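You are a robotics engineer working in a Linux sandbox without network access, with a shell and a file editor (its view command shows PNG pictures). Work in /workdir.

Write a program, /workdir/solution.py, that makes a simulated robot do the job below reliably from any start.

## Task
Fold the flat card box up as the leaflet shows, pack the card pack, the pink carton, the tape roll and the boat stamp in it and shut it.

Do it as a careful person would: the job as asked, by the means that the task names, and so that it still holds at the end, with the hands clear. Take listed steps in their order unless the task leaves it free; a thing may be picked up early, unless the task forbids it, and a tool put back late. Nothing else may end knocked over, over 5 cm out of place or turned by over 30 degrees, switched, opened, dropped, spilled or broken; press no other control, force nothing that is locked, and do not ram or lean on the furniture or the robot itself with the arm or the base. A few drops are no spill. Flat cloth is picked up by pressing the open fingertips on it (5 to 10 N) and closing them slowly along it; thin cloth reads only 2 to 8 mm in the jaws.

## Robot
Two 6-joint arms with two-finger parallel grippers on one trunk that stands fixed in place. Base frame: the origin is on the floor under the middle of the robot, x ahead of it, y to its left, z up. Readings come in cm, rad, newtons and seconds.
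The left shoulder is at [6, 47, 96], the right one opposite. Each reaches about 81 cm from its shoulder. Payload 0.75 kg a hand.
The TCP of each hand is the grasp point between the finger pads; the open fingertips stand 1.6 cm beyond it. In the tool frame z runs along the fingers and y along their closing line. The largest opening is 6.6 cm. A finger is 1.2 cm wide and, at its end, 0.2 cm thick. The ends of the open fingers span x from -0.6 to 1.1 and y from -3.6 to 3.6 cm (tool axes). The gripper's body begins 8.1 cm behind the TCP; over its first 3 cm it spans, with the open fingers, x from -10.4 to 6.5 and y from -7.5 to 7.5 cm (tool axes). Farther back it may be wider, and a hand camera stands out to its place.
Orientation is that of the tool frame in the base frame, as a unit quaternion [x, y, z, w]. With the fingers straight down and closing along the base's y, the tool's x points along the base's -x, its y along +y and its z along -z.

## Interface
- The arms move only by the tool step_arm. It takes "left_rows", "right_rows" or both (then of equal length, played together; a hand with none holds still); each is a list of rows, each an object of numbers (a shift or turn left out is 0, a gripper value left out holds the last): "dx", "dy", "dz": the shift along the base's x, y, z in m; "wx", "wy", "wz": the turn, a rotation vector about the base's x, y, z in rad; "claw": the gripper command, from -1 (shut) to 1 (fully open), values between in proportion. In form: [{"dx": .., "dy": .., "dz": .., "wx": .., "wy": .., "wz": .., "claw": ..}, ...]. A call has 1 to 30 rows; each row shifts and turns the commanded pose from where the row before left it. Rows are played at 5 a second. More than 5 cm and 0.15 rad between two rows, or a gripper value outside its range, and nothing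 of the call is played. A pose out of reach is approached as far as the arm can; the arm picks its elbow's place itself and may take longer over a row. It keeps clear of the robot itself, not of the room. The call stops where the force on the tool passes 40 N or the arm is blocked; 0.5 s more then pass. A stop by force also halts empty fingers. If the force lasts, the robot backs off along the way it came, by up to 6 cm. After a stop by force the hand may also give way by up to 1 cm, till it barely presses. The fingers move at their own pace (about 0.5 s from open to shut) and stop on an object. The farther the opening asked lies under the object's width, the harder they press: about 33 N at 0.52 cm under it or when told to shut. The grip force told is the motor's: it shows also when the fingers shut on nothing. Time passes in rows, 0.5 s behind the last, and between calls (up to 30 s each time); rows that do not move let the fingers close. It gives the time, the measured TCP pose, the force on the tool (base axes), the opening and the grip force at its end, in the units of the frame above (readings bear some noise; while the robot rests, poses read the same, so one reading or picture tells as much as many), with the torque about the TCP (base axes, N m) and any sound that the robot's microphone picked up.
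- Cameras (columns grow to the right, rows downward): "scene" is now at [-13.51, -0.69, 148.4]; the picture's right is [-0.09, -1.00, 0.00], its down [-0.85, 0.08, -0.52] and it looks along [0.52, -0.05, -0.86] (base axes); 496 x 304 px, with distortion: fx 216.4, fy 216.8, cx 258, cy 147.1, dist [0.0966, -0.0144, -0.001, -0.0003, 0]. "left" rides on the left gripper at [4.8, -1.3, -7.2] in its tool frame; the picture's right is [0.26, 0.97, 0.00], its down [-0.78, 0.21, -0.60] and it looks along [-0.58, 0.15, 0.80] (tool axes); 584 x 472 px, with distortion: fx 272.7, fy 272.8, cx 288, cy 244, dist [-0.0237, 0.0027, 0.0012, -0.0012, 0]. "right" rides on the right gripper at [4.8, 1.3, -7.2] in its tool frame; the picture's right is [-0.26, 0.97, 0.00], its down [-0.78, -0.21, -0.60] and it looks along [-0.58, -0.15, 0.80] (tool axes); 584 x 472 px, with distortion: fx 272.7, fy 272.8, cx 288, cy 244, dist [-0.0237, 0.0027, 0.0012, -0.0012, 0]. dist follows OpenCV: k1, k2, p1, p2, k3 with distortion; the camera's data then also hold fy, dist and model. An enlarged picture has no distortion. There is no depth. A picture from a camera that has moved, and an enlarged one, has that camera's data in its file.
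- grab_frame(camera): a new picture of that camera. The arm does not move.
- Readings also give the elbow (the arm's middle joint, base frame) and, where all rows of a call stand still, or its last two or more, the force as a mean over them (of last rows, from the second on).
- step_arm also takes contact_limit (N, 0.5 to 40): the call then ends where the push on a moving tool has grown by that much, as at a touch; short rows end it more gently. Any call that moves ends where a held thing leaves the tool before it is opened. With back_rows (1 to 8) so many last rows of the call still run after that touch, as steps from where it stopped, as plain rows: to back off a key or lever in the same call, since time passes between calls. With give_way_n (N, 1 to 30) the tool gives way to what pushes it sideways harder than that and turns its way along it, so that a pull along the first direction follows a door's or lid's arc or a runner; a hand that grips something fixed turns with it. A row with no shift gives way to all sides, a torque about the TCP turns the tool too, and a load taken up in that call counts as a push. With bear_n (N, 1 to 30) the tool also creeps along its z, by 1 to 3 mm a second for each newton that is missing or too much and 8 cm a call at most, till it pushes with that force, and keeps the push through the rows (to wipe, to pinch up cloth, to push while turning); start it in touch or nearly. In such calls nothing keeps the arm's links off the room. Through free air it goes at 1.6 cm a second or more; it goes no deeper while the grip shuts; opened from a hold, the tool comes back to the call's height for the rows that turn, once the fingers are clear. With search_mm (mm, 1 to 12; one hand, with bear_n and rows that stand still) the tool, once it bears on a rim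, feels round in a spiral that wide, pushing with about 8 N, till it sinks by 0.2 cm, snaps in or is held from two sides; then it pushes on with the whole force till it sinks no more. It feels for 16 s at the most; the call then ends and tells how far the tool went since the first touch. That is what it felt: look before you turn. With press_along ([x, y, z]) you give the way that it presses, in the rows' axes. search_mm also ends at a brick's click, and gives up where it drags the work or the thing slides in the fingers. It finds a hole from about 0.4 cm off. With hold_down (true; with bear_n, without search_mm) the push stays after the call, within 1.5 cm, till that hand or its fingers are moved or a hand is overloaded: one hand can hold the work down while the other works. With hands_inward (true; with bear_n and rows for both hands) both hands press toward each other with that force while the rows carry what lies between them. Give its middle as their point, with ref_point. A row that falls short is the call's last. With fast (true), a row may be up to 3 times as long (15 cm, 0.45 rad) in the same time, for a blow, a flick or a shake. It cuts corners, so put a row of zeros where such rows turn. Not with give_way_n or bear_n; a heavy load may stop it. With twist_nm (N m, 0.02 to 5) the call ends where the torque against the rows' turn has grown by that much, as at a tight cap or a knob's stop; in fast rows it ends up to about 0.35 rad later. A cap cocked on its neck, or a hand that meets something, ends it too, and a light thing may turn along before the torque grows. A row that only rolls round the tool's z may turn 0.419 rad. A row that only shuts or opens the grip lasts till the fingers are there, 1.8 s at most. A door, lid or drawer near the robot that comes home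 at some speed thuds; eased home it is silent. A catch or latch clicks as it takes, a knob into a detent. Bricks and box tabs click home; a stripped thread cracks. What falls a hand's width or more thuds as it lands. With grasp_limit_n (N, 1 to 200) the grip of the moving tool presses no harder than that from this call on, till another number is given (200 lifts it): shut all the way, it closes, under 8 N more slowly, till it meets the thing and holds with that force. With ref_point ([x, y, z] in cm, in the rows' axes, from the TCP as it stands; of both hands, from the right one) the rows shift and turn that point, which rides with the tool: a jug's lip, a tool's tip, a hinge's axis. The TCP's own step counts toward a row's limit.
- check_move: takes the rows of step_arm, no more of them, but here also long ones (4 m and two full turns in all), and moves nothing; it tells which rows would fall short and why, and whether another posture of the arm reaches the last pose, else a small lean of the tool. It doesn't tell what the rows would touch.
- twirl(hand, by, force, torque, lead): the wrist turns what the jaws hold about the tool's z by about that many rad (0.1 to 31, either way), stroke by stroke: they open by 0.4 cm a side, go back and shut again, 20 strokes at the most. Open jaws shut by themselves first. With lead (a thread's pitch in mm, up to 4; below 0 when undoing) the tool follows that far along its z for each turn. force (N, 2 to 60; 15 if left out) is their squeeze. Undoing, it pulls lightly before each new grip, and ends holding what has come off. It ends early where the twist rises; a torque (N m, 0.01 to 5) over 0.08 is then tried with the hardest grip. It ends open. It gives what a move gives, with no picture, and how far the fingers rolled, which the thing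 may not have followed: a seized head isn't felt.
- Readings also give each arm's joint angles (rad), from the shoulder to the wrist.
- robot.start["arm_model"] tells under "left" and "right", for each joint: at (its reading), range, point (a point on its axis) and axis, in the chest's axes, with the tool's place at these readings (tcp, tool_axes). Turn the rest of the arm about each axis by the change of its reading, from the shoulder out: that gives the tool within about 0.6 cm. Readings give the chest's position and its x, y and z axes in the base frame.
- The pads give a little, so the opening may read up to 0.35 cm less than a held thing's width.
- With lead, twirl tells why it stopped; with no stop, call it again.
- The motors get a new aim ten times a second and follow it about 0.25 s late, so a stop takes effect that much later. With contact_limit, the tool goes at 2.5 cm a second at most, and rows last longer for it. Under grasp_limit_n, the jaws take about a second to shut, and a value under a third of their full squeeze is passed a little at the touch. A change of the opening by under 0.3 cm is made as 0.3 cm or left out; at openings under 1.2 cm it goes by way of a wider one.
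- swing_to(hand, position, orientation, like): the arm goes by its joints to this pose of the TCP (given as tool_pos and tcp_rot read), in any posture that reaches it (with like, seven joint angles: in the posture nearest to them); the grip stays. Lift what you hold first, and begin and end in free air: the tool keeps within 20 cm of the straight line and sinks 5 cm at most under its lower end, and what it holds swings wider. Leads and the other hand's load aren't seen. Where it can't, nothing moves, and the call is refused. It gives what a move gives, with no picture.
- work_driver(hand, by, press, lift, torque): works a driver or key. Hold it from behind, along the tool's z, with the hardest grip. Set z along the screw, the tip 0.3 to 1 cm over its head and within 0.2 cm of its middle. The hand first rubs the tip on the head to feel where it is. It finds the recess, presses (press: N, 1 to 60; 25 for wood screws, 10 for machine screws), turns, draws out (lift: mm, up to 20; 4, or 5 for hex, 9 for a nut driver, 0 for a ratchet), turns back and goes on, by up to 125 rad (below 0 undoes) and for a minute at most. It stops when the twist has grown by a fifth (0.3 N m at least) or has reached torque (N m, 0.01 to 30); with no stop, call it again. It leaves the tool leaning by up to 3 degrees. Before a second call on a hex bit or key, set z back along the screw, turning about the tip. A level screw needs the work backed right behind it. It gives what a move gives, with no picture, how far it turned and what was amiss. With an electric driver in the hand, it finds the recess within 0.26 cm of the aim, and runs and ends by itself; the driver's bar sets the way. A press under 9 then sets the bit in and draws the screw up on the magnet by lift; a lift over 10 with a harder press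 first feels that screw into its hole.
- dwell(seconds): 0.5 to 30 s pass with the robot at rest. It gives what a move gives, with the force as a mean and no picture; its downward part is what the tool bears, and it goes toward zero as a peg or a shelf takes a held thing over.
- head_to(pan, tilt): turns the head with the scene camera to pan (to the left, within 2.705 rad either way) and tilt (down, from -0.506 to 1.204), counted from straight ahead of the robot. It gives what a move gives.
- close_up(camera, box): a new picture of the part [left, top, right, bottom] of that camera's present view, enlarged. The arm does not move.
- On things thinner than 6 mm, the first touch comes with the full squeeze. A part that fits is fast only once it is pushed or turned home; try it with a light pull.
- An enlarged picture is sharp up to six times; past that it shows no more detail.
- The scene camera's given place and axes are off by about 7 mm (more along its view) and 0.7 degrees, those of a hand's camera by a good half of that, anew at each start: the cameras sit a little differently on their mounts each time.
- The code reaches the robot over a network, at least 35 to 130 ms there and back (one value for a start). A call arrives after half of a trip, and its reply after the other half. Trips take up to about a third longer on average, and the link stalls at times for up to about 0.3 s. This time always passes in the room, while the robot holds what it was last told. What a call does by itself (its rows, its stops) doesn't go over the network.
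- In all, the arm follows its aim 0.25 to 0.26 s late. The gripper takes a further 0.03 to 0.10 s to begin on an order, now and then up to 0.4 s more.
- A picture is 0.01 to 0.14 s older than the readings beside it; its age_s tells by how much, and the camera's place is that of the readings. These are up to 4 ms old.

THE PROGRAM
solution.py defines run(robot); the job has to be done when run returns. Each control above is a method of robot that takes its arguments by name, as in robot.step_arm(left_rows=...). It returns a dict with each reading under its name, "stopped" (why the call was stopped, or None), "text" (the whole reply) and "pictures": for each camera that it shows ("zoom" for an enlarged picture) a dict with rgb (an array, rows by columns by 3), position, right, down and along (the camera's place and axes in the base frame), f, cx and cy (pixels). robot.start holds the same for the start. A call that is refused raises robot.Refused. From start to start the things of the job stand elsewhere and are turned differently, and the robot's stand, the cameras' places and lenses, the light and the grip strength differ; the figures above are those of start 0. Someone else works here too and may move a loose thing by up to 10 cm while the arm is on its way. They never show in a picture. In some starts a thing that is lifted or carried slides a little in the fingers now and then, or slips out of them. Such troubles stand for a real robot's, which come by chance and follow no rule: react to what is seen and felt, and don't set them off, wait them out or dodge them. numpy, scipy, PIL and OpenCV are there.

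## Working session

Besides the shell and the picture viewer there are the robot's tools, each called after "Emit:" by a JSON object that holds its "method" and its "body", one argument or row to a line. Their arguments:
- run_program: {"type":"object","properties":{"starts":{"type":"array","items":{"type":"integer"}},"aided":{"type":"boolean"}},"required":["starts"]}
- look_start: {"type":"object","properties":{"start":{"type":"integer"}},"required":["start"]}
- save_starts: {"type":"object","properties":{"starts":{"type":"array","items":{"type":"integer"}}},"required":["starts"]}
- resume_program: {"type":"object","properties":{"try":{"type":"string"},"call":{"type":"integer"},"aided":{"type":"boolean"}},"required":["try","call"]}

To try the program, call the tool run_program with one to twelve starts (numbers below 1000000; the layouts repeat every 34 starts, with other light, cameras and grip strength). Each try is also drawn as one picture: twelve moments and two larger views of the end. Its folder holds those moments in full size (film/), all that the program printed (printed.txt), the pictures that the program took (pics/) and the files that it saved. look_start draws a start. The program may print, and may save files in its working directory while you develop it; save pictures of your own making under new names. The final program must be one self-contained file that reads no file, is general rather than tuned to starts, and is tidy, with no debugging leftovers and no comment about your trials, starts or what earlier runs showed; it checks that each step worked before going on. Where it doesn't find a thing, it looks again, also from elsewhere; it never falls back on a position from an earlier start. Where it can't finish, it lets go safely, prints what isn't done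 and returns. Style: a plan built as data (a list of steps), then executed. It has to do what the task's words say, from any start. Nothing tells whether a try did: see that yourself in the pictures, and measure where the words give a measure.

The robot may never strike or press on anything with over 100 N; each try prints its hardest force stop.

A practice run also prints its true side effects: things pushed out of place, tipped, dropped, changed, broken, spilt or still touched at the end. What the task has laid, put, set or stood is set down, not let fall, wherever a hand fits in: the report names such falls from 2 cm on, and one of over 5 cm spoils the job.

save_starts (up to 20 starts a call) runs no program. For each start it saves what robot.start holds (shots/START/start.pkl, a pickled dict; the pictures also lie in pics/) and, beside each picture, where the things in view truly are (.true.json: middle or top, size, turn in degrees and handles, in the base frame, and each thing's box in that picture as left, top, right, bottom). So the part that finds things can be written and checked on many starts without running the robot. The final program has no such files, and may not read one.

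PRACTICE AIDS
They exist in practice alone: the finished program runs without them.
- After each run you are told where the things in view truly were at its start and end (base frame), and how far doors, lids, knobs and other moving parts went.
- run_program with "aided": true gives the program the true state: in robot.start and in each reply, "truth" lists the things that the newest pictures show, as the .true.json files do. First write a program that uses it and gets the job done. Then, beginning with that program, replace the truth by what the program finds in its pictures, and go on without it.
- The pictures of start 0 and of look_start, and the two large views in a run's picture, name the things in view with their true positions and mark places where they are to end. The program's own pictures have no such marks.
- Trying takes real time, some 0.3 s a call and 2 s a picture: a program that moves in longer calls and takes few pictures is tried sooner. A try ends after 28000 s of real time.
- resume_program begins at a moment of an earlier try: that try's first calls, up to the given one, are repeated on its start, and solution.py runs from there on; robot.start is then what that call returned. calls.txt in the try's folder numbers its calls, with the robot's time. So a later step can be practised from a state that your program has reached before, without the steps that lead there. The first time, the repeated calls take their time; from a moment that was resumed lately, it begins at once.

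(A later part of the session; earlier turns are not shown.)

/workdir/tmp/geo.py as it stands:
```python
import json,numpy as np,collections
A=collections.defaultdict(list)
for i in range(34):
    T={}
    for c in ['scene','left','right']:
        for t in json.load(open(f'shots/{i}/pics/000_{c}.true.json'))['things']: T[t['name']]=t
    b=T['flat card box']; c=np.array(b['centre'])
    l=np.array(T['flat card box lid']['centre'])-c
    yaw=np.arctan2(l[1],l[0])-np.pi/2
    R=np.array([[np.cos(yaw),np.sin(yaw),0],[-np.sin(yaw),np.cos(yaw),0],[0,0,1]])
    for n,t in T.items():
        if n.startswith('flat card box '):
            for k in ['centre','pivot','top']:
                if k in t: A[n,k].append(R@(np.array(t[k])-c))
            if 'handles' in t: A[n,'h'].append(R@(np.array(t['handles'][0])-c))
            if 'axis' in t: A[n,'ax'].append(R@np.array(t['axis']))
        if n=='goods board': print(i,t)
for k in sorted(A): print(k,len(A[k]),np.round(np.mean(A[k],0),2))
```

```bash
cd /workdir; sed -i "s/l=np.array(T\['flat card box lid'\]\['centre'\])-c/l=np.array(T.get('flat card box lid',T.get('flat card box back wall'))['centre'])-c/" tmp/geo.py; python3 tmp/geo.py 2>&1 | tail -50; ls runs/006_start0/pics/*.png | xargs -n1 basename | tr '\n' ' '
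cat > mont.py <<'EOF'
import sys
from PIL import Image, ImageDraw
# usage: mont.py out cols scale files...
out,cols,sc=sys.argv[1],int(sys.argv[2]),float(sys.argv[3]); fs=sys.argv[4:]
ims=[Image.open(f).convert('RGB') for f in fs]
ims=[i.resize((int(i.width*sc),int(i.height*sc)),Image.LANCZOS) for i in ims]
w=max(i.width for i in ims); h=max(i.height for i in ims)
W=Image.new('RGB',(w*cols,h*((len(ims)+cols-1)//cols)))
for k,(i,f) in enumerate(zip(ims,fs)):
    ImageDraw.Draw(i).text((3,3),f.split('/')[-1],fill=(255,255,0)); W.paste(i,(w*(k%cols),h*(k//cols)))
W.save(out)
EOF
python3 mont.py tmp/a.png 3 1 $(ls runs/006_start0/pics/*zoom.png | tail -7) $(ls runs/006_start0/pics/*zoom.png | head -1)
```

```text
('flat card box back wall', 'centre') 34 [0.   8.82 0.  ]
('flat card box back wall', 'pivot') 34 [-0.01  6.66  0.  ]
('flat card box front wall', 'ax') 32 [-1. -0.  0.]
('flat card box front wall', 'centre') 32 [-0.01 -8.84  0.  ]
('flat card box front wall', 'pivot') 32 [-0.01 -6.66  0.  ]
('flat card box inner wall', 'ax') 27 [-1.  0.  0.]
('flat card box inner wall', 'centre') 27 [ -0.   -13.77   0.  ]
('flat card box inner wall', 'h') 27 [ -0.   -15.07   0.  ]
('flat card box inner wall', 'pivot') 27 [-1.000e-02 -1.164e+01  0.000e+00]
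('flat card box inside', 'top') 34 [-0.    0.16  0.2 ]
('flat card box left back ear', 'ax') 33 [ 1. -0.  0.]
('flat card box left back ear', 'centre') 33 [-10.79   8.76   0.  ]
('flat card box left back ear', 'h') 33 [-9.91 10.56  0.  ]
('flat card box left back ear', 'pivot') 33 [-10.87   6.32   0.  ]
('flat card box left front ear', 'ax') 30 [-1. -0.  0.]
('flat card box left front ear', 'centre') 30 [-10.8   -9.03   0.  ]
('flat card box left front ear', 'h') 30 [ -9.92 -11.11   0.  ]
('flat card box left front ear', 'pivot') 30 [-10.89  -6.32   0.  ]
('flat card box left lid wing', 'ax') 5 [-0.  1.  0.]
('flat card box left lid wing', 'centre') 5 [-9.81 17.4   0.  ]
('flat card box left lid wing', 'h') 5 [-10.91  18.34   0.  ]
('flat card box left lid wing', 'pivot') 5 [-8.22 17.14  0.  ]
('flat card box left side', 'ax') 33 [-0.  1.  0.]
('flat card box left side', 'centre') 33 [-10.82   0.     0.  ]
('flat card box left side', 'pivot') 33 [-8.65  0.    0.  ]
('flat card box lid', 'ax') 9 [1. 0. 0.]
('flat card box lid', 'centre') 9 [ 0.   17.12  0.  ]
('flat card box lid', 'pivot') 9 [-0.   10.98  0.  ]
('flat card box lid flap', 'ax') 1 [ 1.   -0.01  0.  ]
('flat card box lid flap', 'centre') 1 [ 0.06 24.95  0.  ]
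('flat card box lid flap', 'h') 1 [ 0.06 26.01  0.  ]
('flat card box lid flap', 'pivot') 1 [ 0.08 23.25  0.  ]
('flat card box right back ear', 'ax') 28 [ 1. -0.  0.]
('flat card box right back ear', 'centre') 28 [10.79  8.75  0.  ]
('flat card box right back ear', 'h') 28 [10.38 10.56  0.  ]
('flat card box right back ear', 'pivot') 28 [10.88  6.3   0.  ]
('flat card box right front ear', 'ax') 29 [-1.  0.  0.]
('flat card box right front ear', 'centre') 29 [10.79 -9.05  0.  ]
('flat card box right front ear', 'h') 29 [ 10.36 -11.13   0.  ]
('flat card box right front ear', 'pivot') 29 [10.87 -6.33  0.  ]
('flat card box right lid wing', 'ax') 4 [-0. -1.  0.]
('flat card box right lid wing', 'centre') 4 [ 9.78 17.39  0.  ]
('flat card box right lid wing', 'h') 4 [10.89 18.37  0.  ]
('flat card box right lid wing', 'pivot') 4 [ 8.21 17.1   0.  ]
('flat card box right side', 'ax') 34 [-0. -1.  0.]
('flat card box right side', 'centre') 34 [10.82 -0.    0.  ]
('flat card box right side', 'pivot') 34 [ 8.65 -0.01  0.  ]
('flat card box wall top', 'ax') 32 [-1. -0.  0.]
('flat card box wall top', 'centre') 32 [-1.000e-02 -1.132e+01  0.000e+00]
('flat card box wall top', 'pivot') 32 [  0.   -10.96   0.  ]
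000_left.png 000_right.png 000_scene.png 003_zoom.png 007_left.png 008_zoom.png 009_zoom.png 010_zoom.png 014_zoom.png 015_zoom.png 016_zoom.png 019_zoom.png 020_zoom.png 023_zoom.png 025_zoom.png 026_zoom.png 029_zoom.png 030_zoom.png 
```

View /workdir/tmp/a.png

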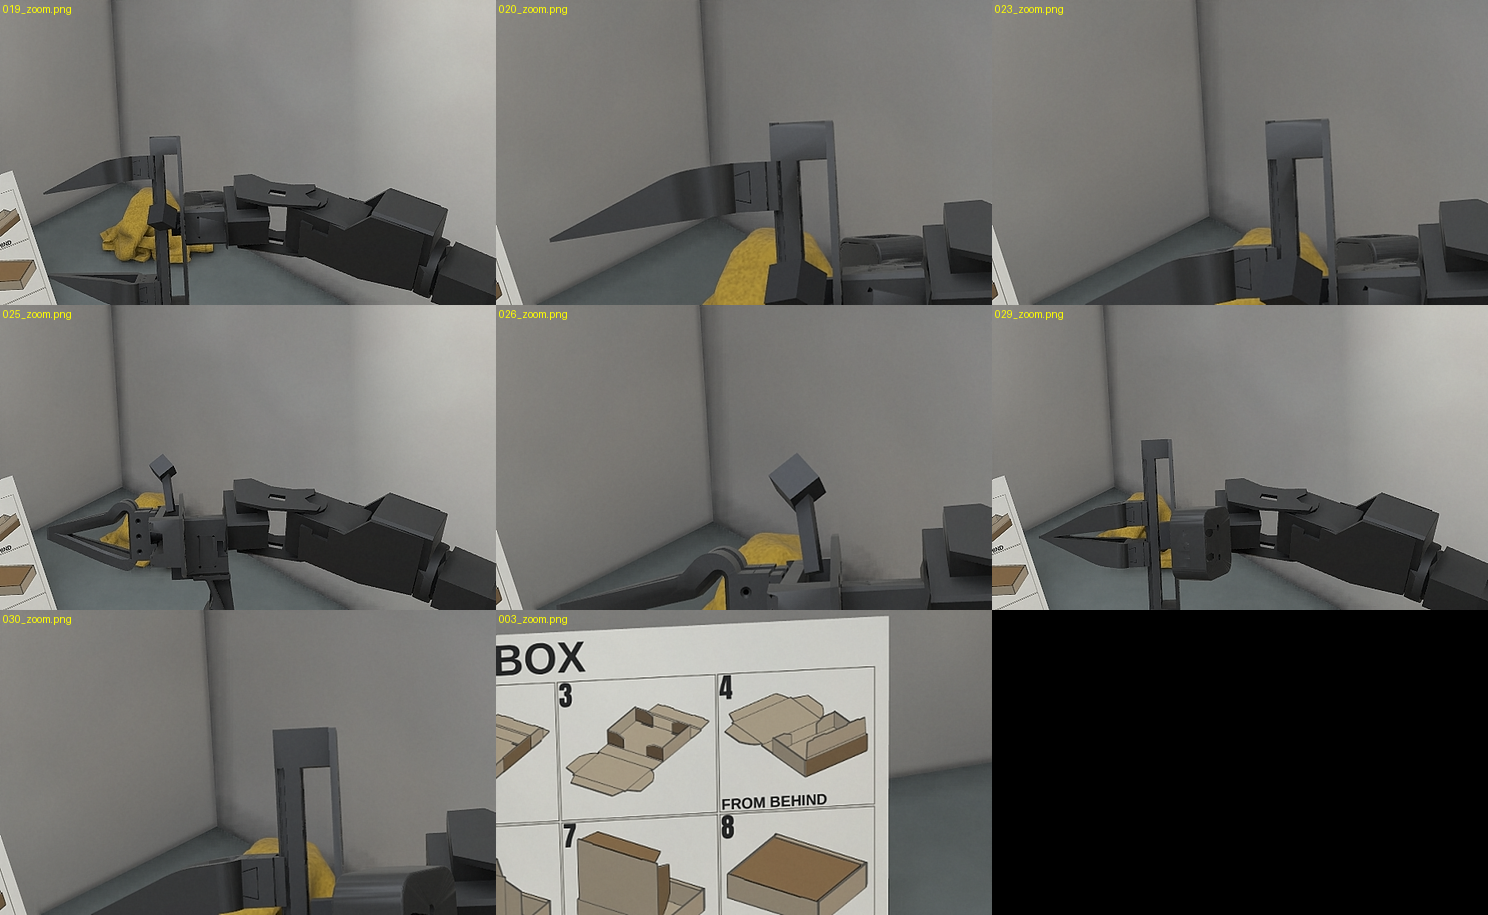

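```bash
cd /workdir; cat > vis.py <<'EOF'
import json, numpy as np, cv2
from PIL import Image
def load(p):
    d=json.load(open(p+'.json')); d['rgb']=np.array(Image.open(p+'.png').convert('RGB'))
    for k in ['position','right','down','along']: d[k]=np.array(d[k],float)
    return d
def proj(c,P):
    P=np.asarray(P,float); q=P-c['position']
    x=q@c['right']; y=q@c['down']; z=q@c['along']
    x=x/z; y=y/z
    if c.get('dist') is not None:
        k1,k2,p1,p2,k3=c['dist']; r2=x*x+y*y; g=1+k1*r2+k2*r2*r2+k3*r2**3
        x,y=x*g+2*p1*x*y+p2*(r2+2*x*x), y*g+p1*(r2+2*y*y)+2*p2*x*y
    return np.stack([c['f']*x+c['cx'],c.get('fy',c['f'])*y+c['cy']],-1)
def rect(c,o,yaw,z,u0,u1,v0,v1,s):
    u,v=np.meshgrid(np.arange(u0,u1,1/s),np.arange(v1,v0,-1/s))
    P=np.stack([o[0]+u*np.cos(yaw)-v*np.sin(yaw),o[1]+u*np.sin(yaw)+v*np.cos(yaw),np.full_like(u,z)],-1)
    p=proj(c,P).astype(np.float32)
    return cv2.remap(c['rgb'],p[...,0],p[...,1],cv2.INTER_CUBIC)
EOF
python3 mont.py tmp/a.png 3 1 runs/006_start0/pics/{007_left,008_zoom,009_zoom,014_zoom,015_zoom,016_zoom}.png
```

```text
(no output)
```

View /workdir/tmp/a.png

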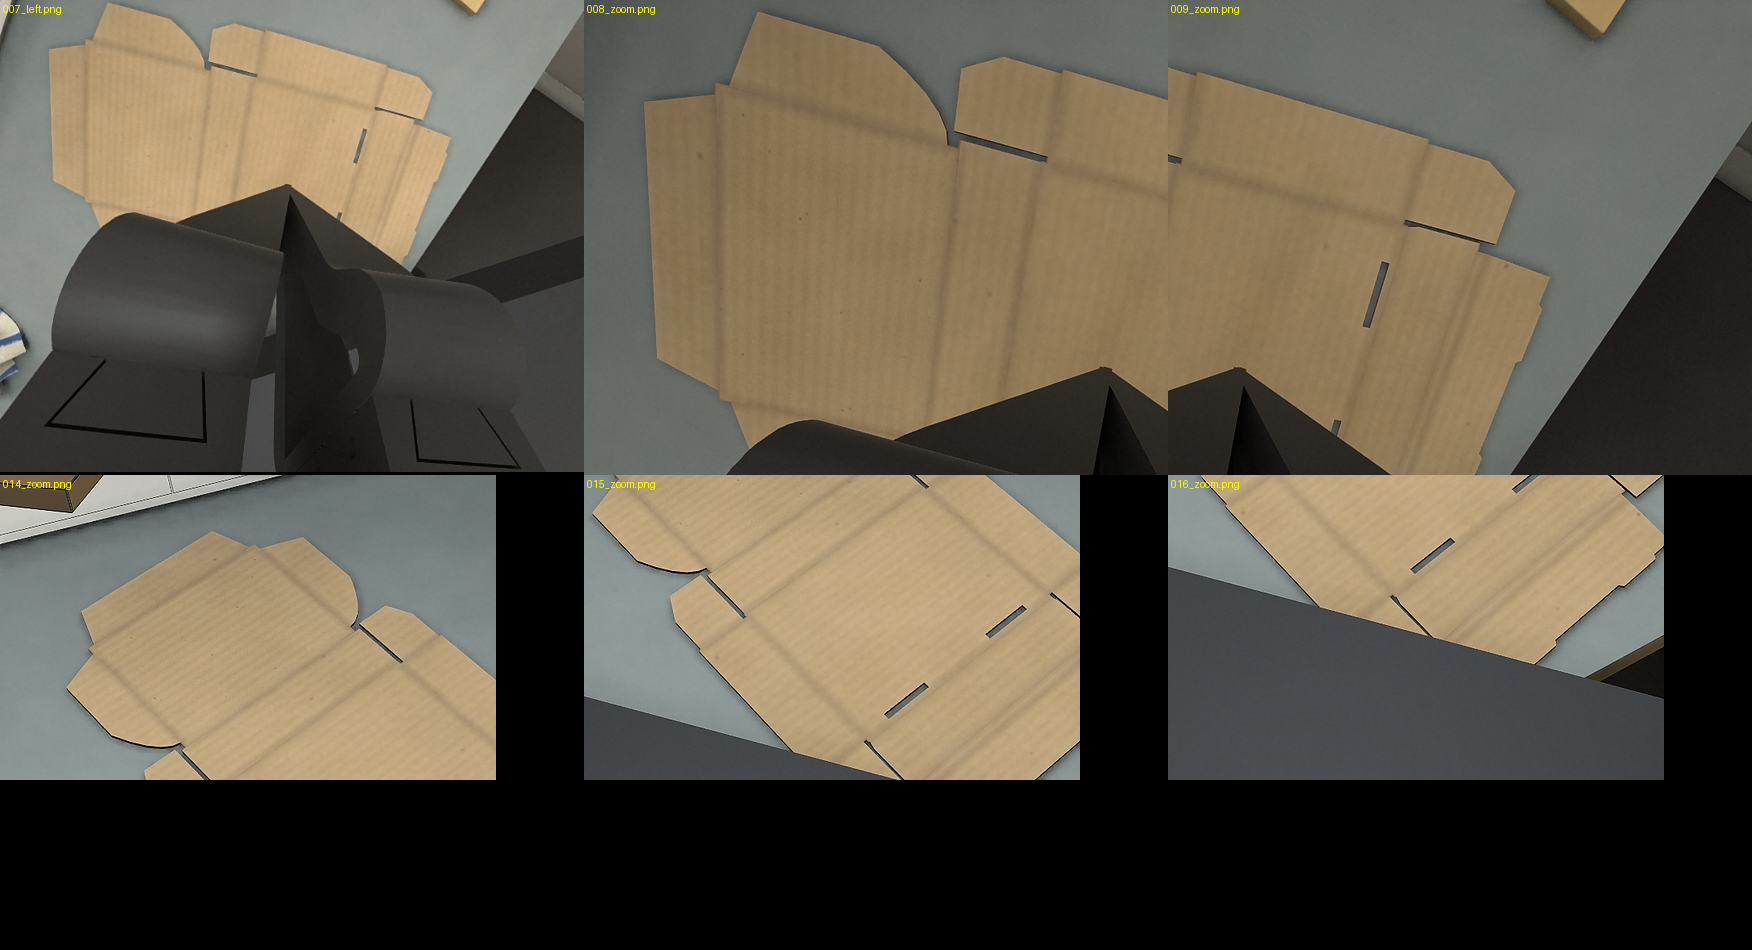

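```bash
cd /workdir; cat > tmp/r.py <<'EOF'
import sys; sys.path.insert(0,'.')
from vis import *
cs=[load('runs/006_start0/pics/%s'%n) for n in ['008_zoom','009_zoom']]
# refine camera with known points (box frame), from 008/009
from scipy.spatial.transform import Rotation as Rot
from scipy.optimize import least_squares
pts=[(0,(8.65,6.66),(463,161)),(0,(8.65,10.98),(377,141)),(0,(8.21,23.25),(132,84)),(0,(-8.21,23.25),(136,399)),(1,(8.65,-6.66),(238,225)),(1,(8.65,-10.96),(310,244)),(1,(12.99,6.31),(29,72)),(1,(12.99,-6.31),(261,139))]
yaw=np.radians(-32.9)
def W(p): return np.array([35+p[0]*np.cos(yaw)-p[1]*np.sin(yaw),12.6+p[0]*np.sin(yaw)+p[1]*np.cos(yaw),74.28])
def adj(c,x):
    d=dict(c); R=Rot.from_rotvec(x[:3]).as_matrix()
    for k in ['right','down','along']: d[k]=R@c[k]
    d['position']=c['position']+x[3:]; return d
def res(x): return np.concatenate([proj(adj(cs[i],x),W(p))-q for i,p,q in pts]+[x[:3]*3,x[3:]*.3])
s=least_squares(res,np.zeros(6)); print(np.degrees(s.x[:3]),s.x[3:],res(s.x).round(1))
S=36
ims=[rect(adj(c,s.x),(35,12.6),yaw,74.28,-3,15,-18,28,S) for c in cs]
im=ims[0].copy(); im[int((28-3)*S):]=ims[1][int((28-3)*S):]
im=np.ascontiguousarray(np.rot90(im))
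# now x -> -v , y -> -u
for v in range(-18,29):
    x=int((28-v)*S); cv2.line(im,(x,0),(x,im.shape[0]),(0,0,255) if v%5==0 else (90,90,200),1); cv2.putText(im,str(v),(x+1,12),0,0.4,(255,255,255))
for u in range(-3,16):
    y=int((15-u)*S)-1; cv2.line(im,(0,y),(im.shape[1],y),(0,0,255) if u%5==0 else (90,90,200),1); cv2.putText(im,str(u),(1,y-1),0,0.4,(255,255,255))
Image.fromarray(im).save('tmp/a.png')
EOF
python3 tmp/r.py
```

```text
[ 1.27975471 -1.71260561 -1.13494174] [-0.11944303  0.20036511  0.13716777] [-4.2  0.8  1.1 -1.   0.5 -0.2  0.3  1.   1.7  0.8 -0.8  0.5  2.6 -0.7
 -1.3 -1.   0.1 -0.1 -0.1 -0.   0.1  0. ]
```

View /workdir/tmp/a.png

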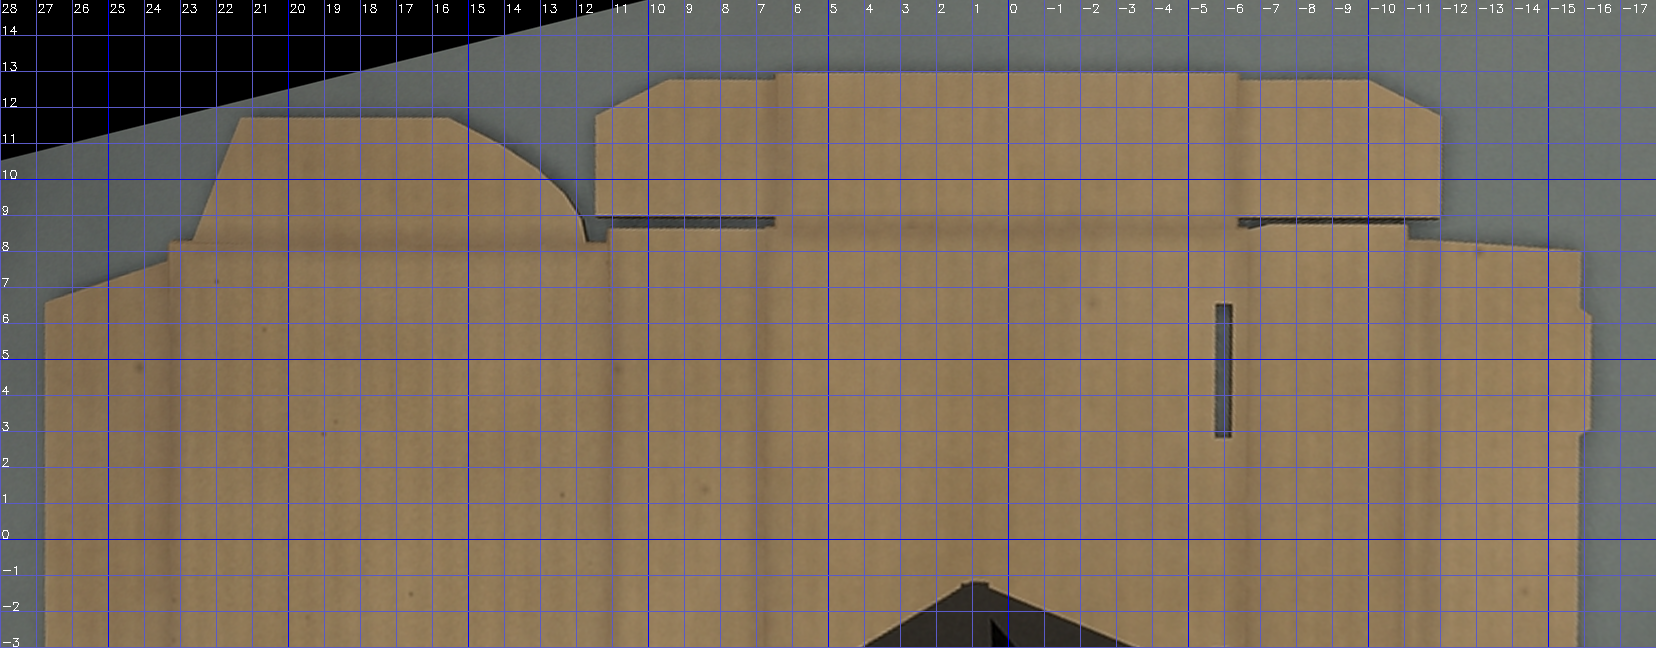

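```bash
cd /workdir; cat > tmp/r.py <<'EOF'
import sys; sys.path.insert(0,'.')
from vis import *
ims=[]
for i in [0,4,6,10,27,30]:
    c=load(f'shots/{i}/pics/000_scene')
    S=5
    im=rect(c,(0,0),-np.pi/2,74.1,-70,40,0,100,S).copy()
    for x in range(0,101,10):
        y=int((100-x)*S); cv2.line(im,(0,y),(im.shape[1],y),(0,0,255),1); cv2.putText(im,str(x),(1,y-1),0,0.4,(255,255,255))
    for yy in range(-40,71,10):
        x=int((70-yy)*S); cv2.line(im,(x,0),(x,im.shape[0]),(0,0,255),1); cv2.putText(im,str(yy),(x+1,12),0,0.4,(255,255,255))
    for r in (60,70,80): cv2.circle(im,(int(117*S),int(94*S)),r*S,(255,0,0),1)
    cv2.putText(im,str(i),(30,40),0,1,(255,255,0),2)
    ims.append(im)
Image.fromarray(np.vstack([np.hstack(ims[:3]),np.hstack(ims[3:])])).save('tmp/a.png')
EOF
python3 tmp/r.py
```

```text
(no output)
```

View /workdir/tmp/a.png

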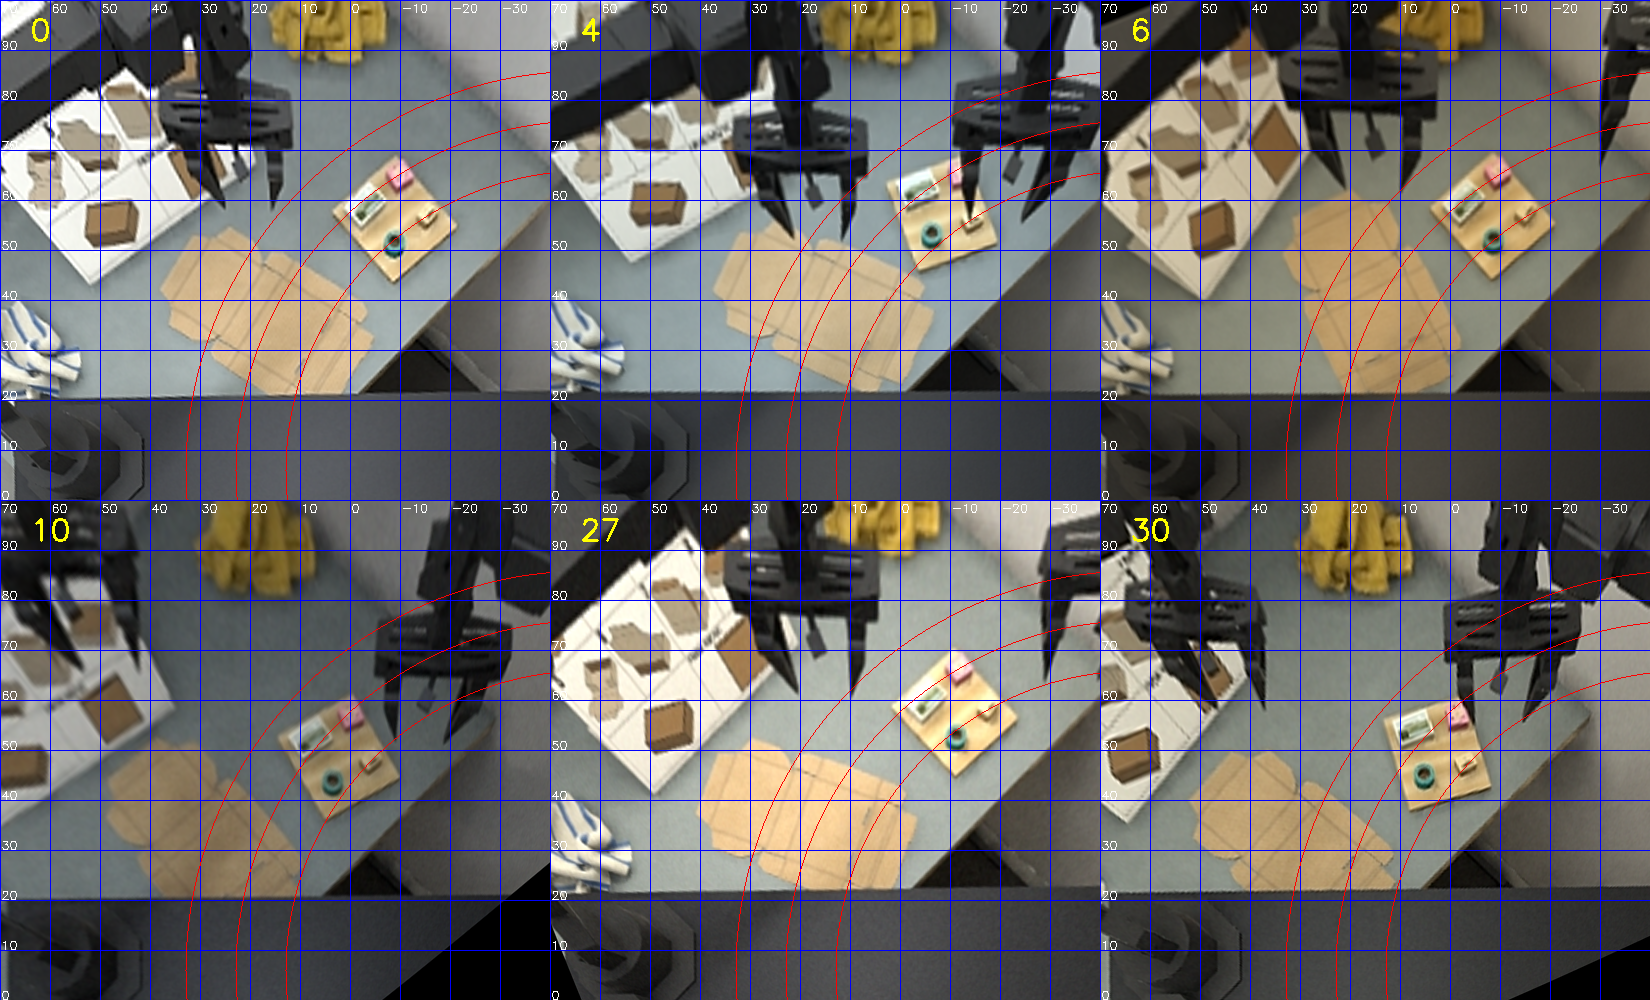

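```bash
cd /workdir; mkdir -p dev; cat > dev/lib0.py <<'EOF'
import numpy as np, json, pickle
from scipy.spatial.transform import Rotation as Rot
np.set_printoptions(precision=2, suppress=True, linewidth=200)
UP=np.array([0,0,1.])
TIP=1.6
def unit(v): v=np.asarray(v,float); return v/np.linalg.norm(v)
def frame(z,y):
    z=unit(z); y=unit(np.asarray(y,float)-z*np.dot(y,z)); return np.stack([np.cross(y,z),y,z],1)
def rz(a): return Rot.from_euler('z',a).as_matrix()
class Bot:
    def __init__(s,robot):
        s.r=robot; s.last=robot.start; s.cmd={}; s.truth={}
        s.note(robot.start)
        for h in ('left','right'): s.cmd[h]=s.pose(h)
    def note(s,r):
        if 'left_tool_pos' in r: s.last=r
        for t in r.get('truth') or []: s.truth[t['name'].replace('flat card box ','')]=t
        s.rep=r
        return r
    def pose(s,h): return np.array(s.last[h+'_tool_pos'],float),Rot.from_quat(s.last[h+'_tcp_rot']).as_matrix()
    def tip(s,h): p,R=s.pose(h); return p+R[:,2]*TIP
    def force(s,h): return np.array(s.last[h+'_force'])
    def step(s,**k): return s.note(s.r.step_arm(**k))
    def rows(s,h,way,start=None,v=2.0,w=0.12):
        p,R=start or s.pose(h); out=[]
        for wp in way:
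            q,S=wp[0],wp[1]; claw=wp[2] if len(wp)>2 else None
            rv=Rot.from_matrix(S@R.T).as_rotvec(); d=np.asarray(q)-p
            n=int(max(1,np.ceil(np.linalg.norm(d)/v),np.ceil(np.linalg.norm(rv)/w)))
            for i in range(n):
                row=dict(zip(('dx','dy','dz','wx','wy','wz'),map(float,np.r_[d/n/100,rv/n])))
                if claw is not None: row['claw']=float(claw)
                out.append(row)
            p,R=np.asarray(q,float),S
        return out
    def go(s,h,way,v=3.0,w=0.14,**k):
        rows=s.rows(h,way,s.cmd[h],v,w)
        for i in range(0,len(rows),30):
            r=s.step(**{h+'_rows':rows[i:i+30]},**k)
            if r['stopped']:
                print('STOP',h,r['stopped']); s.cmd[h]=s.pose(h); return r
        s.cmd[h]=(np.asarray(way[-1][0],float),way[-1][1])
        return r
    def look(s,cam='scene'): return s.note(s.r.grab_frame(camera=cam))
    def zoom(s,box,cam='scene'): return s.note(s.r.close_up(camera=cam,box=[int(b) for b in box]))
    def box(s):
        t=s.truth['flat card box']; return np.array(t['centre'][:2]+[74.0]),rz(np.radians(t['yaw']))
    def angles(s): return {k:t['now'] for k,t in s.truth.items() if 'now' in t and abs(t['now'])>0.5}
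EOF
cat > dev/e1.py <<'EOF'
def run(robot):
    b=Bot(robot); o,B=b.box()
    R=frame([0,0,-1],B@[1,0,0])
    R=frame([0,0,-1],B@[0,1,0])
    p=o+B@[-17,2,TIP+2]
    def rep(t): 
        q,S=b.pose('left'); print(t,q-p,np.degrees(Rot.from_matrix(S@R.T).as_rotvec()),b.force('left'),b.last['time_s'],b.last['stopped'])
    b.go('left',[(p+[0,0,10],R,-1),(p,R)]); rep('arr')
    for i in range(2): b.step(left_rows=[{}]); rep('zero')
    for i in range(6): b.step(left_rows=[{'dx':0.001}]); rep('x+1')
    for i in range(3): b.step(left_rows=[{'dx':-0.002}]); rep('x-2')
    for i in range(12): b.step(left_rows=[{'dz':-0.003}]); rep('z-3')
    for i in range(2): b.step(left_rows=[{}]*3); rep('zero')
    for i in range(8): b.step(left_rows=[{'dz':0.004}]); rep('z+4')
    r=b.step(left_rows=[{'dz':-0.003}]*15,contact_limit=4); rep('cl'); print(r['text'][:300])
    b.step(left_rows=[{}]*3); rep('zero')
    b.step(left_rows=[{'dz':0.01}]); rep('z+10')
    r=b.step(left_rows=[{}]*10,bear_n=4); rep('bear4'); print([l for l in r['text'].split('\n') if ':' not in l])
    b.step(left_rows=[{}]*3); rep('zero')
    r=b.step(left_rows=[{}]*10,bear_n=8,hold_down=True); rep('bear8')
    b.step(right_rows=[{'dz':0.01}]*3); rep('other')
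    b.step(left_rows=[{'dz':0.01}]); rep('z+10')
    print(len(b.rep.get('truth') or []))
EOF
cat dev/lib0.py dev/e1.py > solution.py
```

```text
(no output)
```

Emit:
{"method": "run_program", "body": {
  "starts": [0],
  "aided": true
}}

```text
start 0: the program ran to its end; ended at 41 s after 42 calls; force stops 0; side effects: none; picture: runs/007_start0/film.png
truly, at the start (base frame, cm): flat card box middle [35.0, 12.6, 74.1], turned -33.0 degrees; card pack middle [58.3, -3.3, 75.7], turned -46.0 degrees; flat card box inside top [35.1, 12.7, 74.3], turned -33.0 degrees; pink carton middle [64.1, -10.2, 75.7], turned -57.0 degrees; tape roll middle [50.7, -9.1, 75.7], turned 130.0 degrees; boat stamp middle [56.2, -15.6, 75.7], turned -40.0 degrees; flat card box back wall middle [39.7, 20.0, 74.1], turned to -0.0 degrees (shut 90.0, open 0.0); flat card box right side middle [44.1, 6.7, 74.1], turned to 0.0 degrees (shut 90.0, open 0.0); flat card box right back ear middle [48.8, 14.1, 74.1], turned to 0.0 degrees (shut 90.0, open 0.0); flat card box front wall middle [30.2, 5.1, 74.1], turned to -0.0 degrees (shut 90.0, open 0.0); flat card box lid middle [44.2, 27.0, 74.1], turned to -0.0 degrees (shut 90.0, open 0.0); flat card box left side middle [25.9, 18.4, 74.1], turned to 0.0 degrees (shut 90.0, open 0.0); flat card box left back ear middle [30.6, 25.8, 74.1], turned to 0.0 degrees (shut 90.0, open 0.0); flat card box right front ear middle [39.2, -0.9, 74.1], turned to -0.0 degrees (shut 90.0, open 0.0); flat card box right lid wing middle [52.6, 22.0, 74.1], turned to 0.0 degrees (shut 90.0, open 0.0); flat card box wall top middle [28.9, 3.0, 74.1], turned to -0.0 degrees (shut 90.0, open 0.0)
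truly, at the end (base frame, cm): flat card box middle [35.0, 12.6, 74.1], turned -33.0 degrees; card pack middle [58.3, -3.3, 75.7], turned -46.0 degrees; flat card box inside top [35.1, 12.7, 74.3], turned -33.0 degrees; pink carton middle [64.1, -10.2, 75.7], turned -57.0 degrees; tape roll middle [50.7, -9.1, 75.7], turned 130.0 degrees; boat stamp middle [56.2, -15.6, 75.7], turned -40.0 degrees; flat card box left side middle [25.9, 18.4, 74.1], turned to 0.0 degrees (shut 90.0, open 0.0); flat card box left back ear middle [30.6, 25.8, 74.1], turned to 0.0 degrees (shut 90.0, open 0.0); flat card box left front ear middle [21.0, 10.8, 74.1], turned to -0.0 degrees (shut 90.0, open 0.0); flat card box left lid wing middle [36.1, 32.5, 74.1], turned to 0.0 degrees (shut 90.0, open 0.0); flat card box back wall middle [39.7, 20.0, 74.1], turned to -0.0 degrees (shut 90.0, open 0.0); flat card box front wall middle [30.2, 5.1, 74.1], turned to -0.0 degrees (shut 90.0, open 0.0); flat card box wall top middle [28.9, 3.0, 74.1], turned to -0.0 degrees (shut 90.0, open 0.0); flat card box lid middle [44.2, 27.0, 74.1], turned to -0.0 degrees (shut 90.0, open 0.0); flat card box inner wall middle [27.6, 1.0, 74.1], turned to 0.0 degrees (shut 90.0, open 0.0); flat card box right side middle [44.1, 6.7, 74.1], turned to 0.0 degrees (shut 90.0, open 0.0)
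truly, parts that move: flat card box back wall turns from 90 (shut) to 0 (open) degrees: -0 at the start, -0 to -0 on the way, -0 at the end; flat card box right side turns from 90 (shut) to 0 (open) degrees: 0 at the start, 0 to 0 on the way, 0 at the end; flat card box right back ear turns from 90 (shut) to 0 (open) degrees: 0 at the start, 0 to 0 on the way, 0 at the end; flat card box front wall turns from 90 (shut) to 0 (open) degrees: -0 at the start, -0 to -0 on the way, -0 at the end; flat card box lid turns from 90 (shut) to 0 (open) degrees: -0 at the start, -0 to -0 on the way, -0 at the end; flat card box left side turns from 90 (shut) to 0 (open) degrees: 0 at the start, 0 to 0 on the way, 0 at the end; flat card box left back ear turns from 90 (shut) to 0 (open) degrees: 0 at the start, 0 to 0 on the way, 0 at the end; flat card box right front ear turns from 90 (shut) to 0 (open) degrees: -0 at the start, -0 to -0 on the way, -0 at the end
 3.1] 13.5 None
z-3 [0.12 0.03 2.53] [-0.9  -0.21 -0.24] [ 1.  -1.1  3.1] 14.3 None
z-3 [ 0.14 -0.01  2.26] [-0.9  -0.21 -0.24] [ 1.7 -1.   4.2] 15.1 None
z-3 [ 0.17 -0.05  1.89] [-0.93 -0.32 -0.24] [ 1.4 -1.2  2.9] 15.8 None
z-3 [0.12 0.01 1.6 ] [-0.9  -0.21 -0.24] [ 0.6 -1.2  4.8] 16.6 None
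z-3 [ 0.16 -0.04  1.35] [-0.93 -0.32 -0.24] [ 1.4 -0.8  4. ] 17.4 None
z-3 [ 0.15 -0.03  1.  ] [-0.93 -0.32 -0.24] [ 1.3 -0.6  3.6] 18.1 None
z-3 [0.11 0.02 0.71] [-0.9  -0.21 -0.24] [-0.5  0.2  3.1] 18.9 None
z-3 [ 0.16 -0.04  0.37] [-0.93 -0.32 -0.24] [ 1.6 -1.8  2.9] 19.6 None
z-3 [ 0.15 -0.03  0.03] [-0.9  -0.21 -0.24] [ 0.2 -0.9  2.8] 20.4 None
zero [ 0.13 -0.02  0.  ] [-0.79 -0.24 -0.24] [ 1.2 -1.   2.9] 21.6 None
zero [ 0.12  0.   -0.01] [-0.79 -0.24 -0.24] [ 0.6 -1.   3.1] 22.7 None
z+4 [ 0.05  0.12 -0.02] [-0.5  -0.09 -0.24] [ 1.6 -3.  -4.9] 23.5 None
z+4 [-0.07  0.25  0.23] [-0.19  0.18 -0.24] [ 1.9 -2.4 -6.2] 24.3 None
z+4 [-0.1   0.29  0.6 ] [-0.04  0.25 -0.24] [ 2.  -1.5 -6.7] 25.1 None
z+4 [-0.13  0.33  1.01] [-0.01  0.36 -0.24] [ 1.3 -1.3 -6.8] 25.8 None
z+4 [-0.18  0.38  1.39] [-0.01  0.36 -0.24] [-0.1 -1.4 -6.3] 26.6 None
z+4 [-0.21  0.43  1.72] [ 0.02  0.47 -0.24] [ 0.7 -0.2 -5.6] 27.4 None
z+4 [-0.26  0.48  2.11] [ 0.16  0.55 -0.24] [-1.1 -1.2 -6.3] 28.1 None
z+4 [-0.27  0.53  2.5 ] [ 0.27  0.52 -0.24] [-0.8  1.1 -7.1] 28.9 None
cl [0.06 0.05 1.26] [-0.65 -0.17 -0.24] [ 2.2 -4.3 -3.2] 31.1 stopped in row 8 (left hand): the force on the tool changed by as much as was asked; the commanded pose now lies on the row's line, as far along as the tool got
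time_s: 31.1
left_tool_pos: [21.89, 23.59, 78.86]
left_tcp_rot: [0.286, 0.958, -0.005, 0.003]
left_force: [2.2, -4.3, -3.2]
left_moment: [-0.13, -0.02, 0.05]
left_gripper_width: 0.0
left_finger_force: 25.8
left_joint angles: [0.97, 0.206, 0.0, 2.37, 0.01, 0.555, 0.382]
left_elbow: [12.69, 37.08, 124
zero [-0.06  0.17  1.28] [-0.48  0.38 -0.24] [ 0.8 -3.1 -3.8] 32.3 None
z+10 [-0.21  0.35  2.03] [-0.06  0.61 -0.24] [ 0.8 -1.5 -5.6] 33.0 None
bear4 [0.07 0.04 1.44] [-0.98 -0.07  0.23] [0.  0.1 3.2] 35.6 None
[]
zero [0.05 0.06 1.41] [-0.83  0.01  0.23] [0.  0.5 2.3] 36.8 None
bear8 [ 0.14 -0.06 -0.9 ] [-0.87 -0.1   0.23] [ 0.2 -1.   3.9] 39.3 None
other [ 0.15 -0.05 -1.19] [-0.9  -0.21  0.23] [ 1.2 -1.8  3. ] 40.1 stopped in row 2 (left hand): the arm was blocked (arm near the robot's body); the commanded pose is now the measured one
z+10 [-0.02  0.18 -0.96] [-0.26  0.32  0.23] [ 2.8 -3.9 -6.4] 40.9 None
16
```

```bash
cd /workdir; cat $(ls -d runs/* | tail -1)/printed.txt
```

```text
arr [0.05 0.01 3.75] [-1.01 -0.18  0.23] [ 1.  -1.2  3.9] 2.8 None
zero [0.04 0.01 3.71] [-1.01 -0.18  0.23] [ 1.2 -2.2  3.8] 3.5 None
zero [0.04 0.02 3.7 ] [-1.01 -0.18  0.23] [0.7 0.3 2.8] 4.3 None
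x+1 [0.03 0.03 3.7 ] [-0.9  -0.21  0.12] [-1.2 -0.2  2.4] 5.0 None
x+1 [0.05 0.14 3.58] [-0.76 -0.13 -0.1 ] [-2.   1.4  2.7] 5.8 None
x+1 [0.11 0.19 3.55] [-0.61 -0.06 -0.1 ] [-3.2  3.1  1.9] 6.6 None
x+1 [0.2  0.26 3.52] [-0.61 -0.06  0.01] [-2.1  3.6  2.1] 7.3 None
x+1 [0.22 0.29 3.47] [-0.58  0.05 -0.1 ] [-3.   4.3  2.8] 8.1 None
x+1 [0.31 0.35 3.43] [-0.55  0.16 -0.1 ] [-3.7  4.8  1.2] 8.9 None
x-2 [0.33 0.32 3.45] [-0.58  0.05 -0.1 ] [-1.7  2.9  1.6] 9.6 None
x-2 [0.25 0.21 3.44] [-0.58  0.05 -0.13] [ 1.2 -0.2  0.6] 10.4 None
x-2 [0.13 0.15 3.44] [-0.58  0.05 -0.13] [ 2.  -3.1 -0.4] 11.2 None
z-3 [0.15 0.04 3.38] [-0.9  -0.21 -0.24] [ 1.1 -0.8  2.9] 12.0 None
z-3 [0.15 0.02 3.12] [-0.9  -0.21 -0.24] [ 1.1 -1.   3.4] 12.8 None
z-3 [0.13 0.   2.81] [-0.9  -0.21 -0.24] [ 0.7 -0.2  3.1] 13.5 None
z-3 [0.12 0.03 2.53] [-0.9  -0.21 -0.24] [ 1.  -1.1  3.1] 14.3 None
z-3 [ 0.14 -0.01  2.26] [-0.9  -0.21 -0.24] [ 1.7 -1.   4.2] 15.1 None
z-3 [ 0.17 -0.05  1.89] [-0.93 -0.32 -0.24] [ 1.4 -1.2  2.9] 15.8 None
z-3 [0.12 0.01 1.6 ] [-0.9  -0.21 -0.24] [ 0.6 -1.2  4.8] 16.6 None
z-3 [ 0.16 -0.04  1.35] [-0.93 -0.32 -0.24] [ 1.4 -0.8  4. ] 17.4 None
z-3 [ 0.15 -0.03  1.  ] [-0.93 -0.32 -0.24] [ 1.3 -0.6  3.6] 18.1 None
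z-3 [0.11 0.02 0.71] [-0.9  -0.21 -0.24] [-0.5  0.2  3.1] 18.9 None
z-3 [ 0.16 -0.04  0.37] [-0.93 -0.32 -0.24] [ 1.6 -1.8  2.9] 19.6 None
z-3 [ 0.15 -0.03  0.03] [-0.9  -0.21 -0.24] [ 0.2 -0.9  2.8] 20.4 None
zero [ 0.13 -0.02  0.  ] [-0.79 -0.24 -0.24] [ 1.2 -1.   2.9] 21.6 None
zero [ 0.12  0.   -0.01] [-0.79 -0.24 -0.24] [ 0.6 -1.   3.1] 22.7 None
z+4 [ 0.05  0.12 -0.02] [-0.5  -0.09 -0.24] [ 1.6 -3.  -4.9] 23.5 None
z+4 [-0.07  0.25  0.23] [-0.19  0.18 -0.24] [ 1.9 -2.4 -6.2] 24.3 None
z+4 [-0.1   0.29  0.6 ] [-0.04  0.25 -0.24] [ 2.  -1.5 -6.7] 25.1 None
z+4 [-0.13  0.33  1.01] [-0.01  0.36 -0.24] [ 1.3 -1.3 -6.8] 25.8 None
z+4 [-0.18  0.38  1.39] [-0.01  0.36 -0.24] [-0.1 -1.4 -6.3] 26.6 None
z+4 [-0.21  0.43  1.72] [ 0.02  0.47 -0.24] [ 0.7 -0.2 -5.6] 27.4 None
z+4 [-0.26  0.48  2.11] [ 0.16  0.55 -0.24] [-1.1 -1.2 -6.3] 28.1 None
z+4 [-0.27  0.53  2.5 ] [ 0.27  0.52 -0.24] [-0.8  1.1 -7.1] 28.9 None
cl [0.06 0.05 1.26] [-0.65 -0.17 -0.24] [ 2.2 -4.3 -3.2] 31.1 stopped in row 8 (left hand): the force on the tool changed by as much as was asked; the commanded pose now lies on the row's line, as far along as the tool got
time_s: 31.1
left_tool_pos: [21.89, 23.59, 78.86]
left_tcp_rot: [0.286, 0.958, -0.005, 0.003]
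left_force: [2.2, -4.3, -3.2]
left_moment: [-0.13, -0.02, 0.05]
left_gripper_width: 0.0
left_finger_force: 25.8
left_joint angles: [0.97, 0.206, 0.0, 2.37, 0.01, 0.555, 0.382]
left_elbow: [12.69, 37.08, 124
zero [-0.06  0.17  1.28] [-0.48  0.38 -0.24] [ 0.8 -3.1 -3.8] 32.3 None
z+10 [-0.21  0.35  2.03] [-0.06  0.61 -0.24] [ 0.8 -1.5 -5.6] 33.0 None
bear4 [0.07 0.04 1.44] [-0.98 -0.07  0.23] [0.  0.1 3.2] 35.6 None
[]
zero [0.05 0.06 1.41] [-0.83  0.01  0.23] [0.  0.5 2.3] 36.8 None
bear8 [ 0.14 -0.06 -0.9 ] [-0.87 -0.1   0.23] [ 0.2 -1.   3.9] 39.3 None
other [ 0.15 -0.05 -1.19] [-0.9  -0.21  0.23] [ 1.2 -1.8  3. ] 40.1 stopped in row 2 (left hand): the arm was blocked (arm near the robot's body); the commanded pose is now the measured one
z+10 [-0.02  0.18 -0.96] [-0.26  0.32  0.23] [ 2.8 -3.9 -6.4] 40.9 None
16
```

```bash
cd /workdir; cat >> dev/lib0.py <<'EOF'
LOG=open('log.txt','w')
def log(*a): print(*a,file=LOG,flush=True)
def extra(r):
    return [l for l in r['text'].split('\n') if not l.startswith(('time_s','left_','right_','chest','head pan','left joints','right joints'))]
def proj(c,P):
    q=np.asarray(P,float)-c['position']; z=q@c['along']
    return np.stack([c['f']*(q@c['right'])/z+c['cx'],c['f']*(q@c['down'])/z+c['cy']],-1)
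def aim(b,P):
    d=np.asarray(P)-np.array([-13,0,148.4])
    b.note(b.r.head_to(pan=float(np.arctan2(d[1],d[0]+8)),tilt=float(np.arctan2(-d[2],np.hypot(d[0],d[1])))))
    b.cam=b.look()['pictures']['scene']
def snap(b,P,w=83):
    c=proj(b.cam,P); h=w*304/496
    return b.zoom([c[0]-w/2,c[1]-h/2,c[0]+w/2,c[1]+h/2])
def touch(b,h,d=(0,0,-1),dist=2.5,lim=5):
    d=unit(d); p,R=b.cmd[h]
    b.go(h,[(p+d*0.8,R)],v=0.4)
    p,R=b.cmd[h]
    rows=b.rows(h,[(p+d*dist,R)],b.cmd[h],v=0.25)
    r=b.step(**{h+'_rows':rows},contact_limit=lim)
    q=b.pose(h)[0]
    b.cmd[h]=(p+d*((q-p)@d),R) if r['stopped'] else (p+d*dist,R)
    log('touch',h,b.tip(h),b.force(h),extra(r))
EOF
cat > dev/e2.py <<'EOF'
def run(robot):
    b=Bot(robot); o,B=b.box(); U,V=B[:,0],B[:,1]
    aim(b,o)
    def W(u,v,w): return o+B@[u,v,w]
    def rep(t,h):
        log(t,B.T@(b.tip(h)-o),B.T@b.force(h),b.angles(),b.truth['flat card box']['centre'],b.truth['flat card box']['yaw'],b.truth['flat card box']['tilt'],extra(b.rep))
    def tipgo(h,pts,R,claw=None,**k): return b.go(h,[(np.array(p)-TIP*R[:,2],R,claw) for p in pts],**k)
    RL=frame(-UP+0.35*U,V)
    tipgo('left',[W(0,0,10),W(0,0,2.5)],RL,0.6); rep('arr','left')
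    touch(b,'left'); p,R=b.cmd['left']; b.go('left',[(p-0.5*UP,R)]); rep('hold','left')
    RR=frame(-UP-0.6*U+0.45*V,V)
    r=b.note(robot.swing_to(hand='right',position=list(W(18,-6,15)),orientation=list(Rot.from_matrix(RR).as_quat()))); b.cmd['right']=(W(18,-6,15),RR)
    tipgo('right',[W(14.5,0,5),W(14.5,0,2.3)],RR,-1); rep('arr','right'); log(b.last['right_joint angles'])
    touch(b,'right'); snap(b,W(12,0,1)); b.look('right')
    z0=b.tip('right')[2]-74
    for u in (14,13.6,13.2,12.9,12.6,12.3):
        tipgo('right',[W(u,0,z0)],RR); rep('push %.1f'%u,'right')
    snap(b,W(12,0,1)); b.look('right')
    for a in (8,16,25,35,50,65,80,90):
        t=np.radians(a)
        tipgo('right',[W(8.65+3.65*np.cos(t),0,z0+3.65*np.sin(t))],RR,v=0.3); snap(b,W(12,0,1)); rep('arc %d'%a,'right')
    tipgo('right',[W(14,0,4)],RR); snap(b,W(12,0,1)); rep('back','right')
    b.note(robot.dwell(seconds=10)); snap(b,W(12,0,1)); rep('wait','right')
EOF
cat dev/lib0.py dev/e2.py > solution.py; cat > last.sh <<'EOF'
ls -d /workdir/runs/* | tail -1
EOF
chmod +x last.sh
```

```text
(no output)
```

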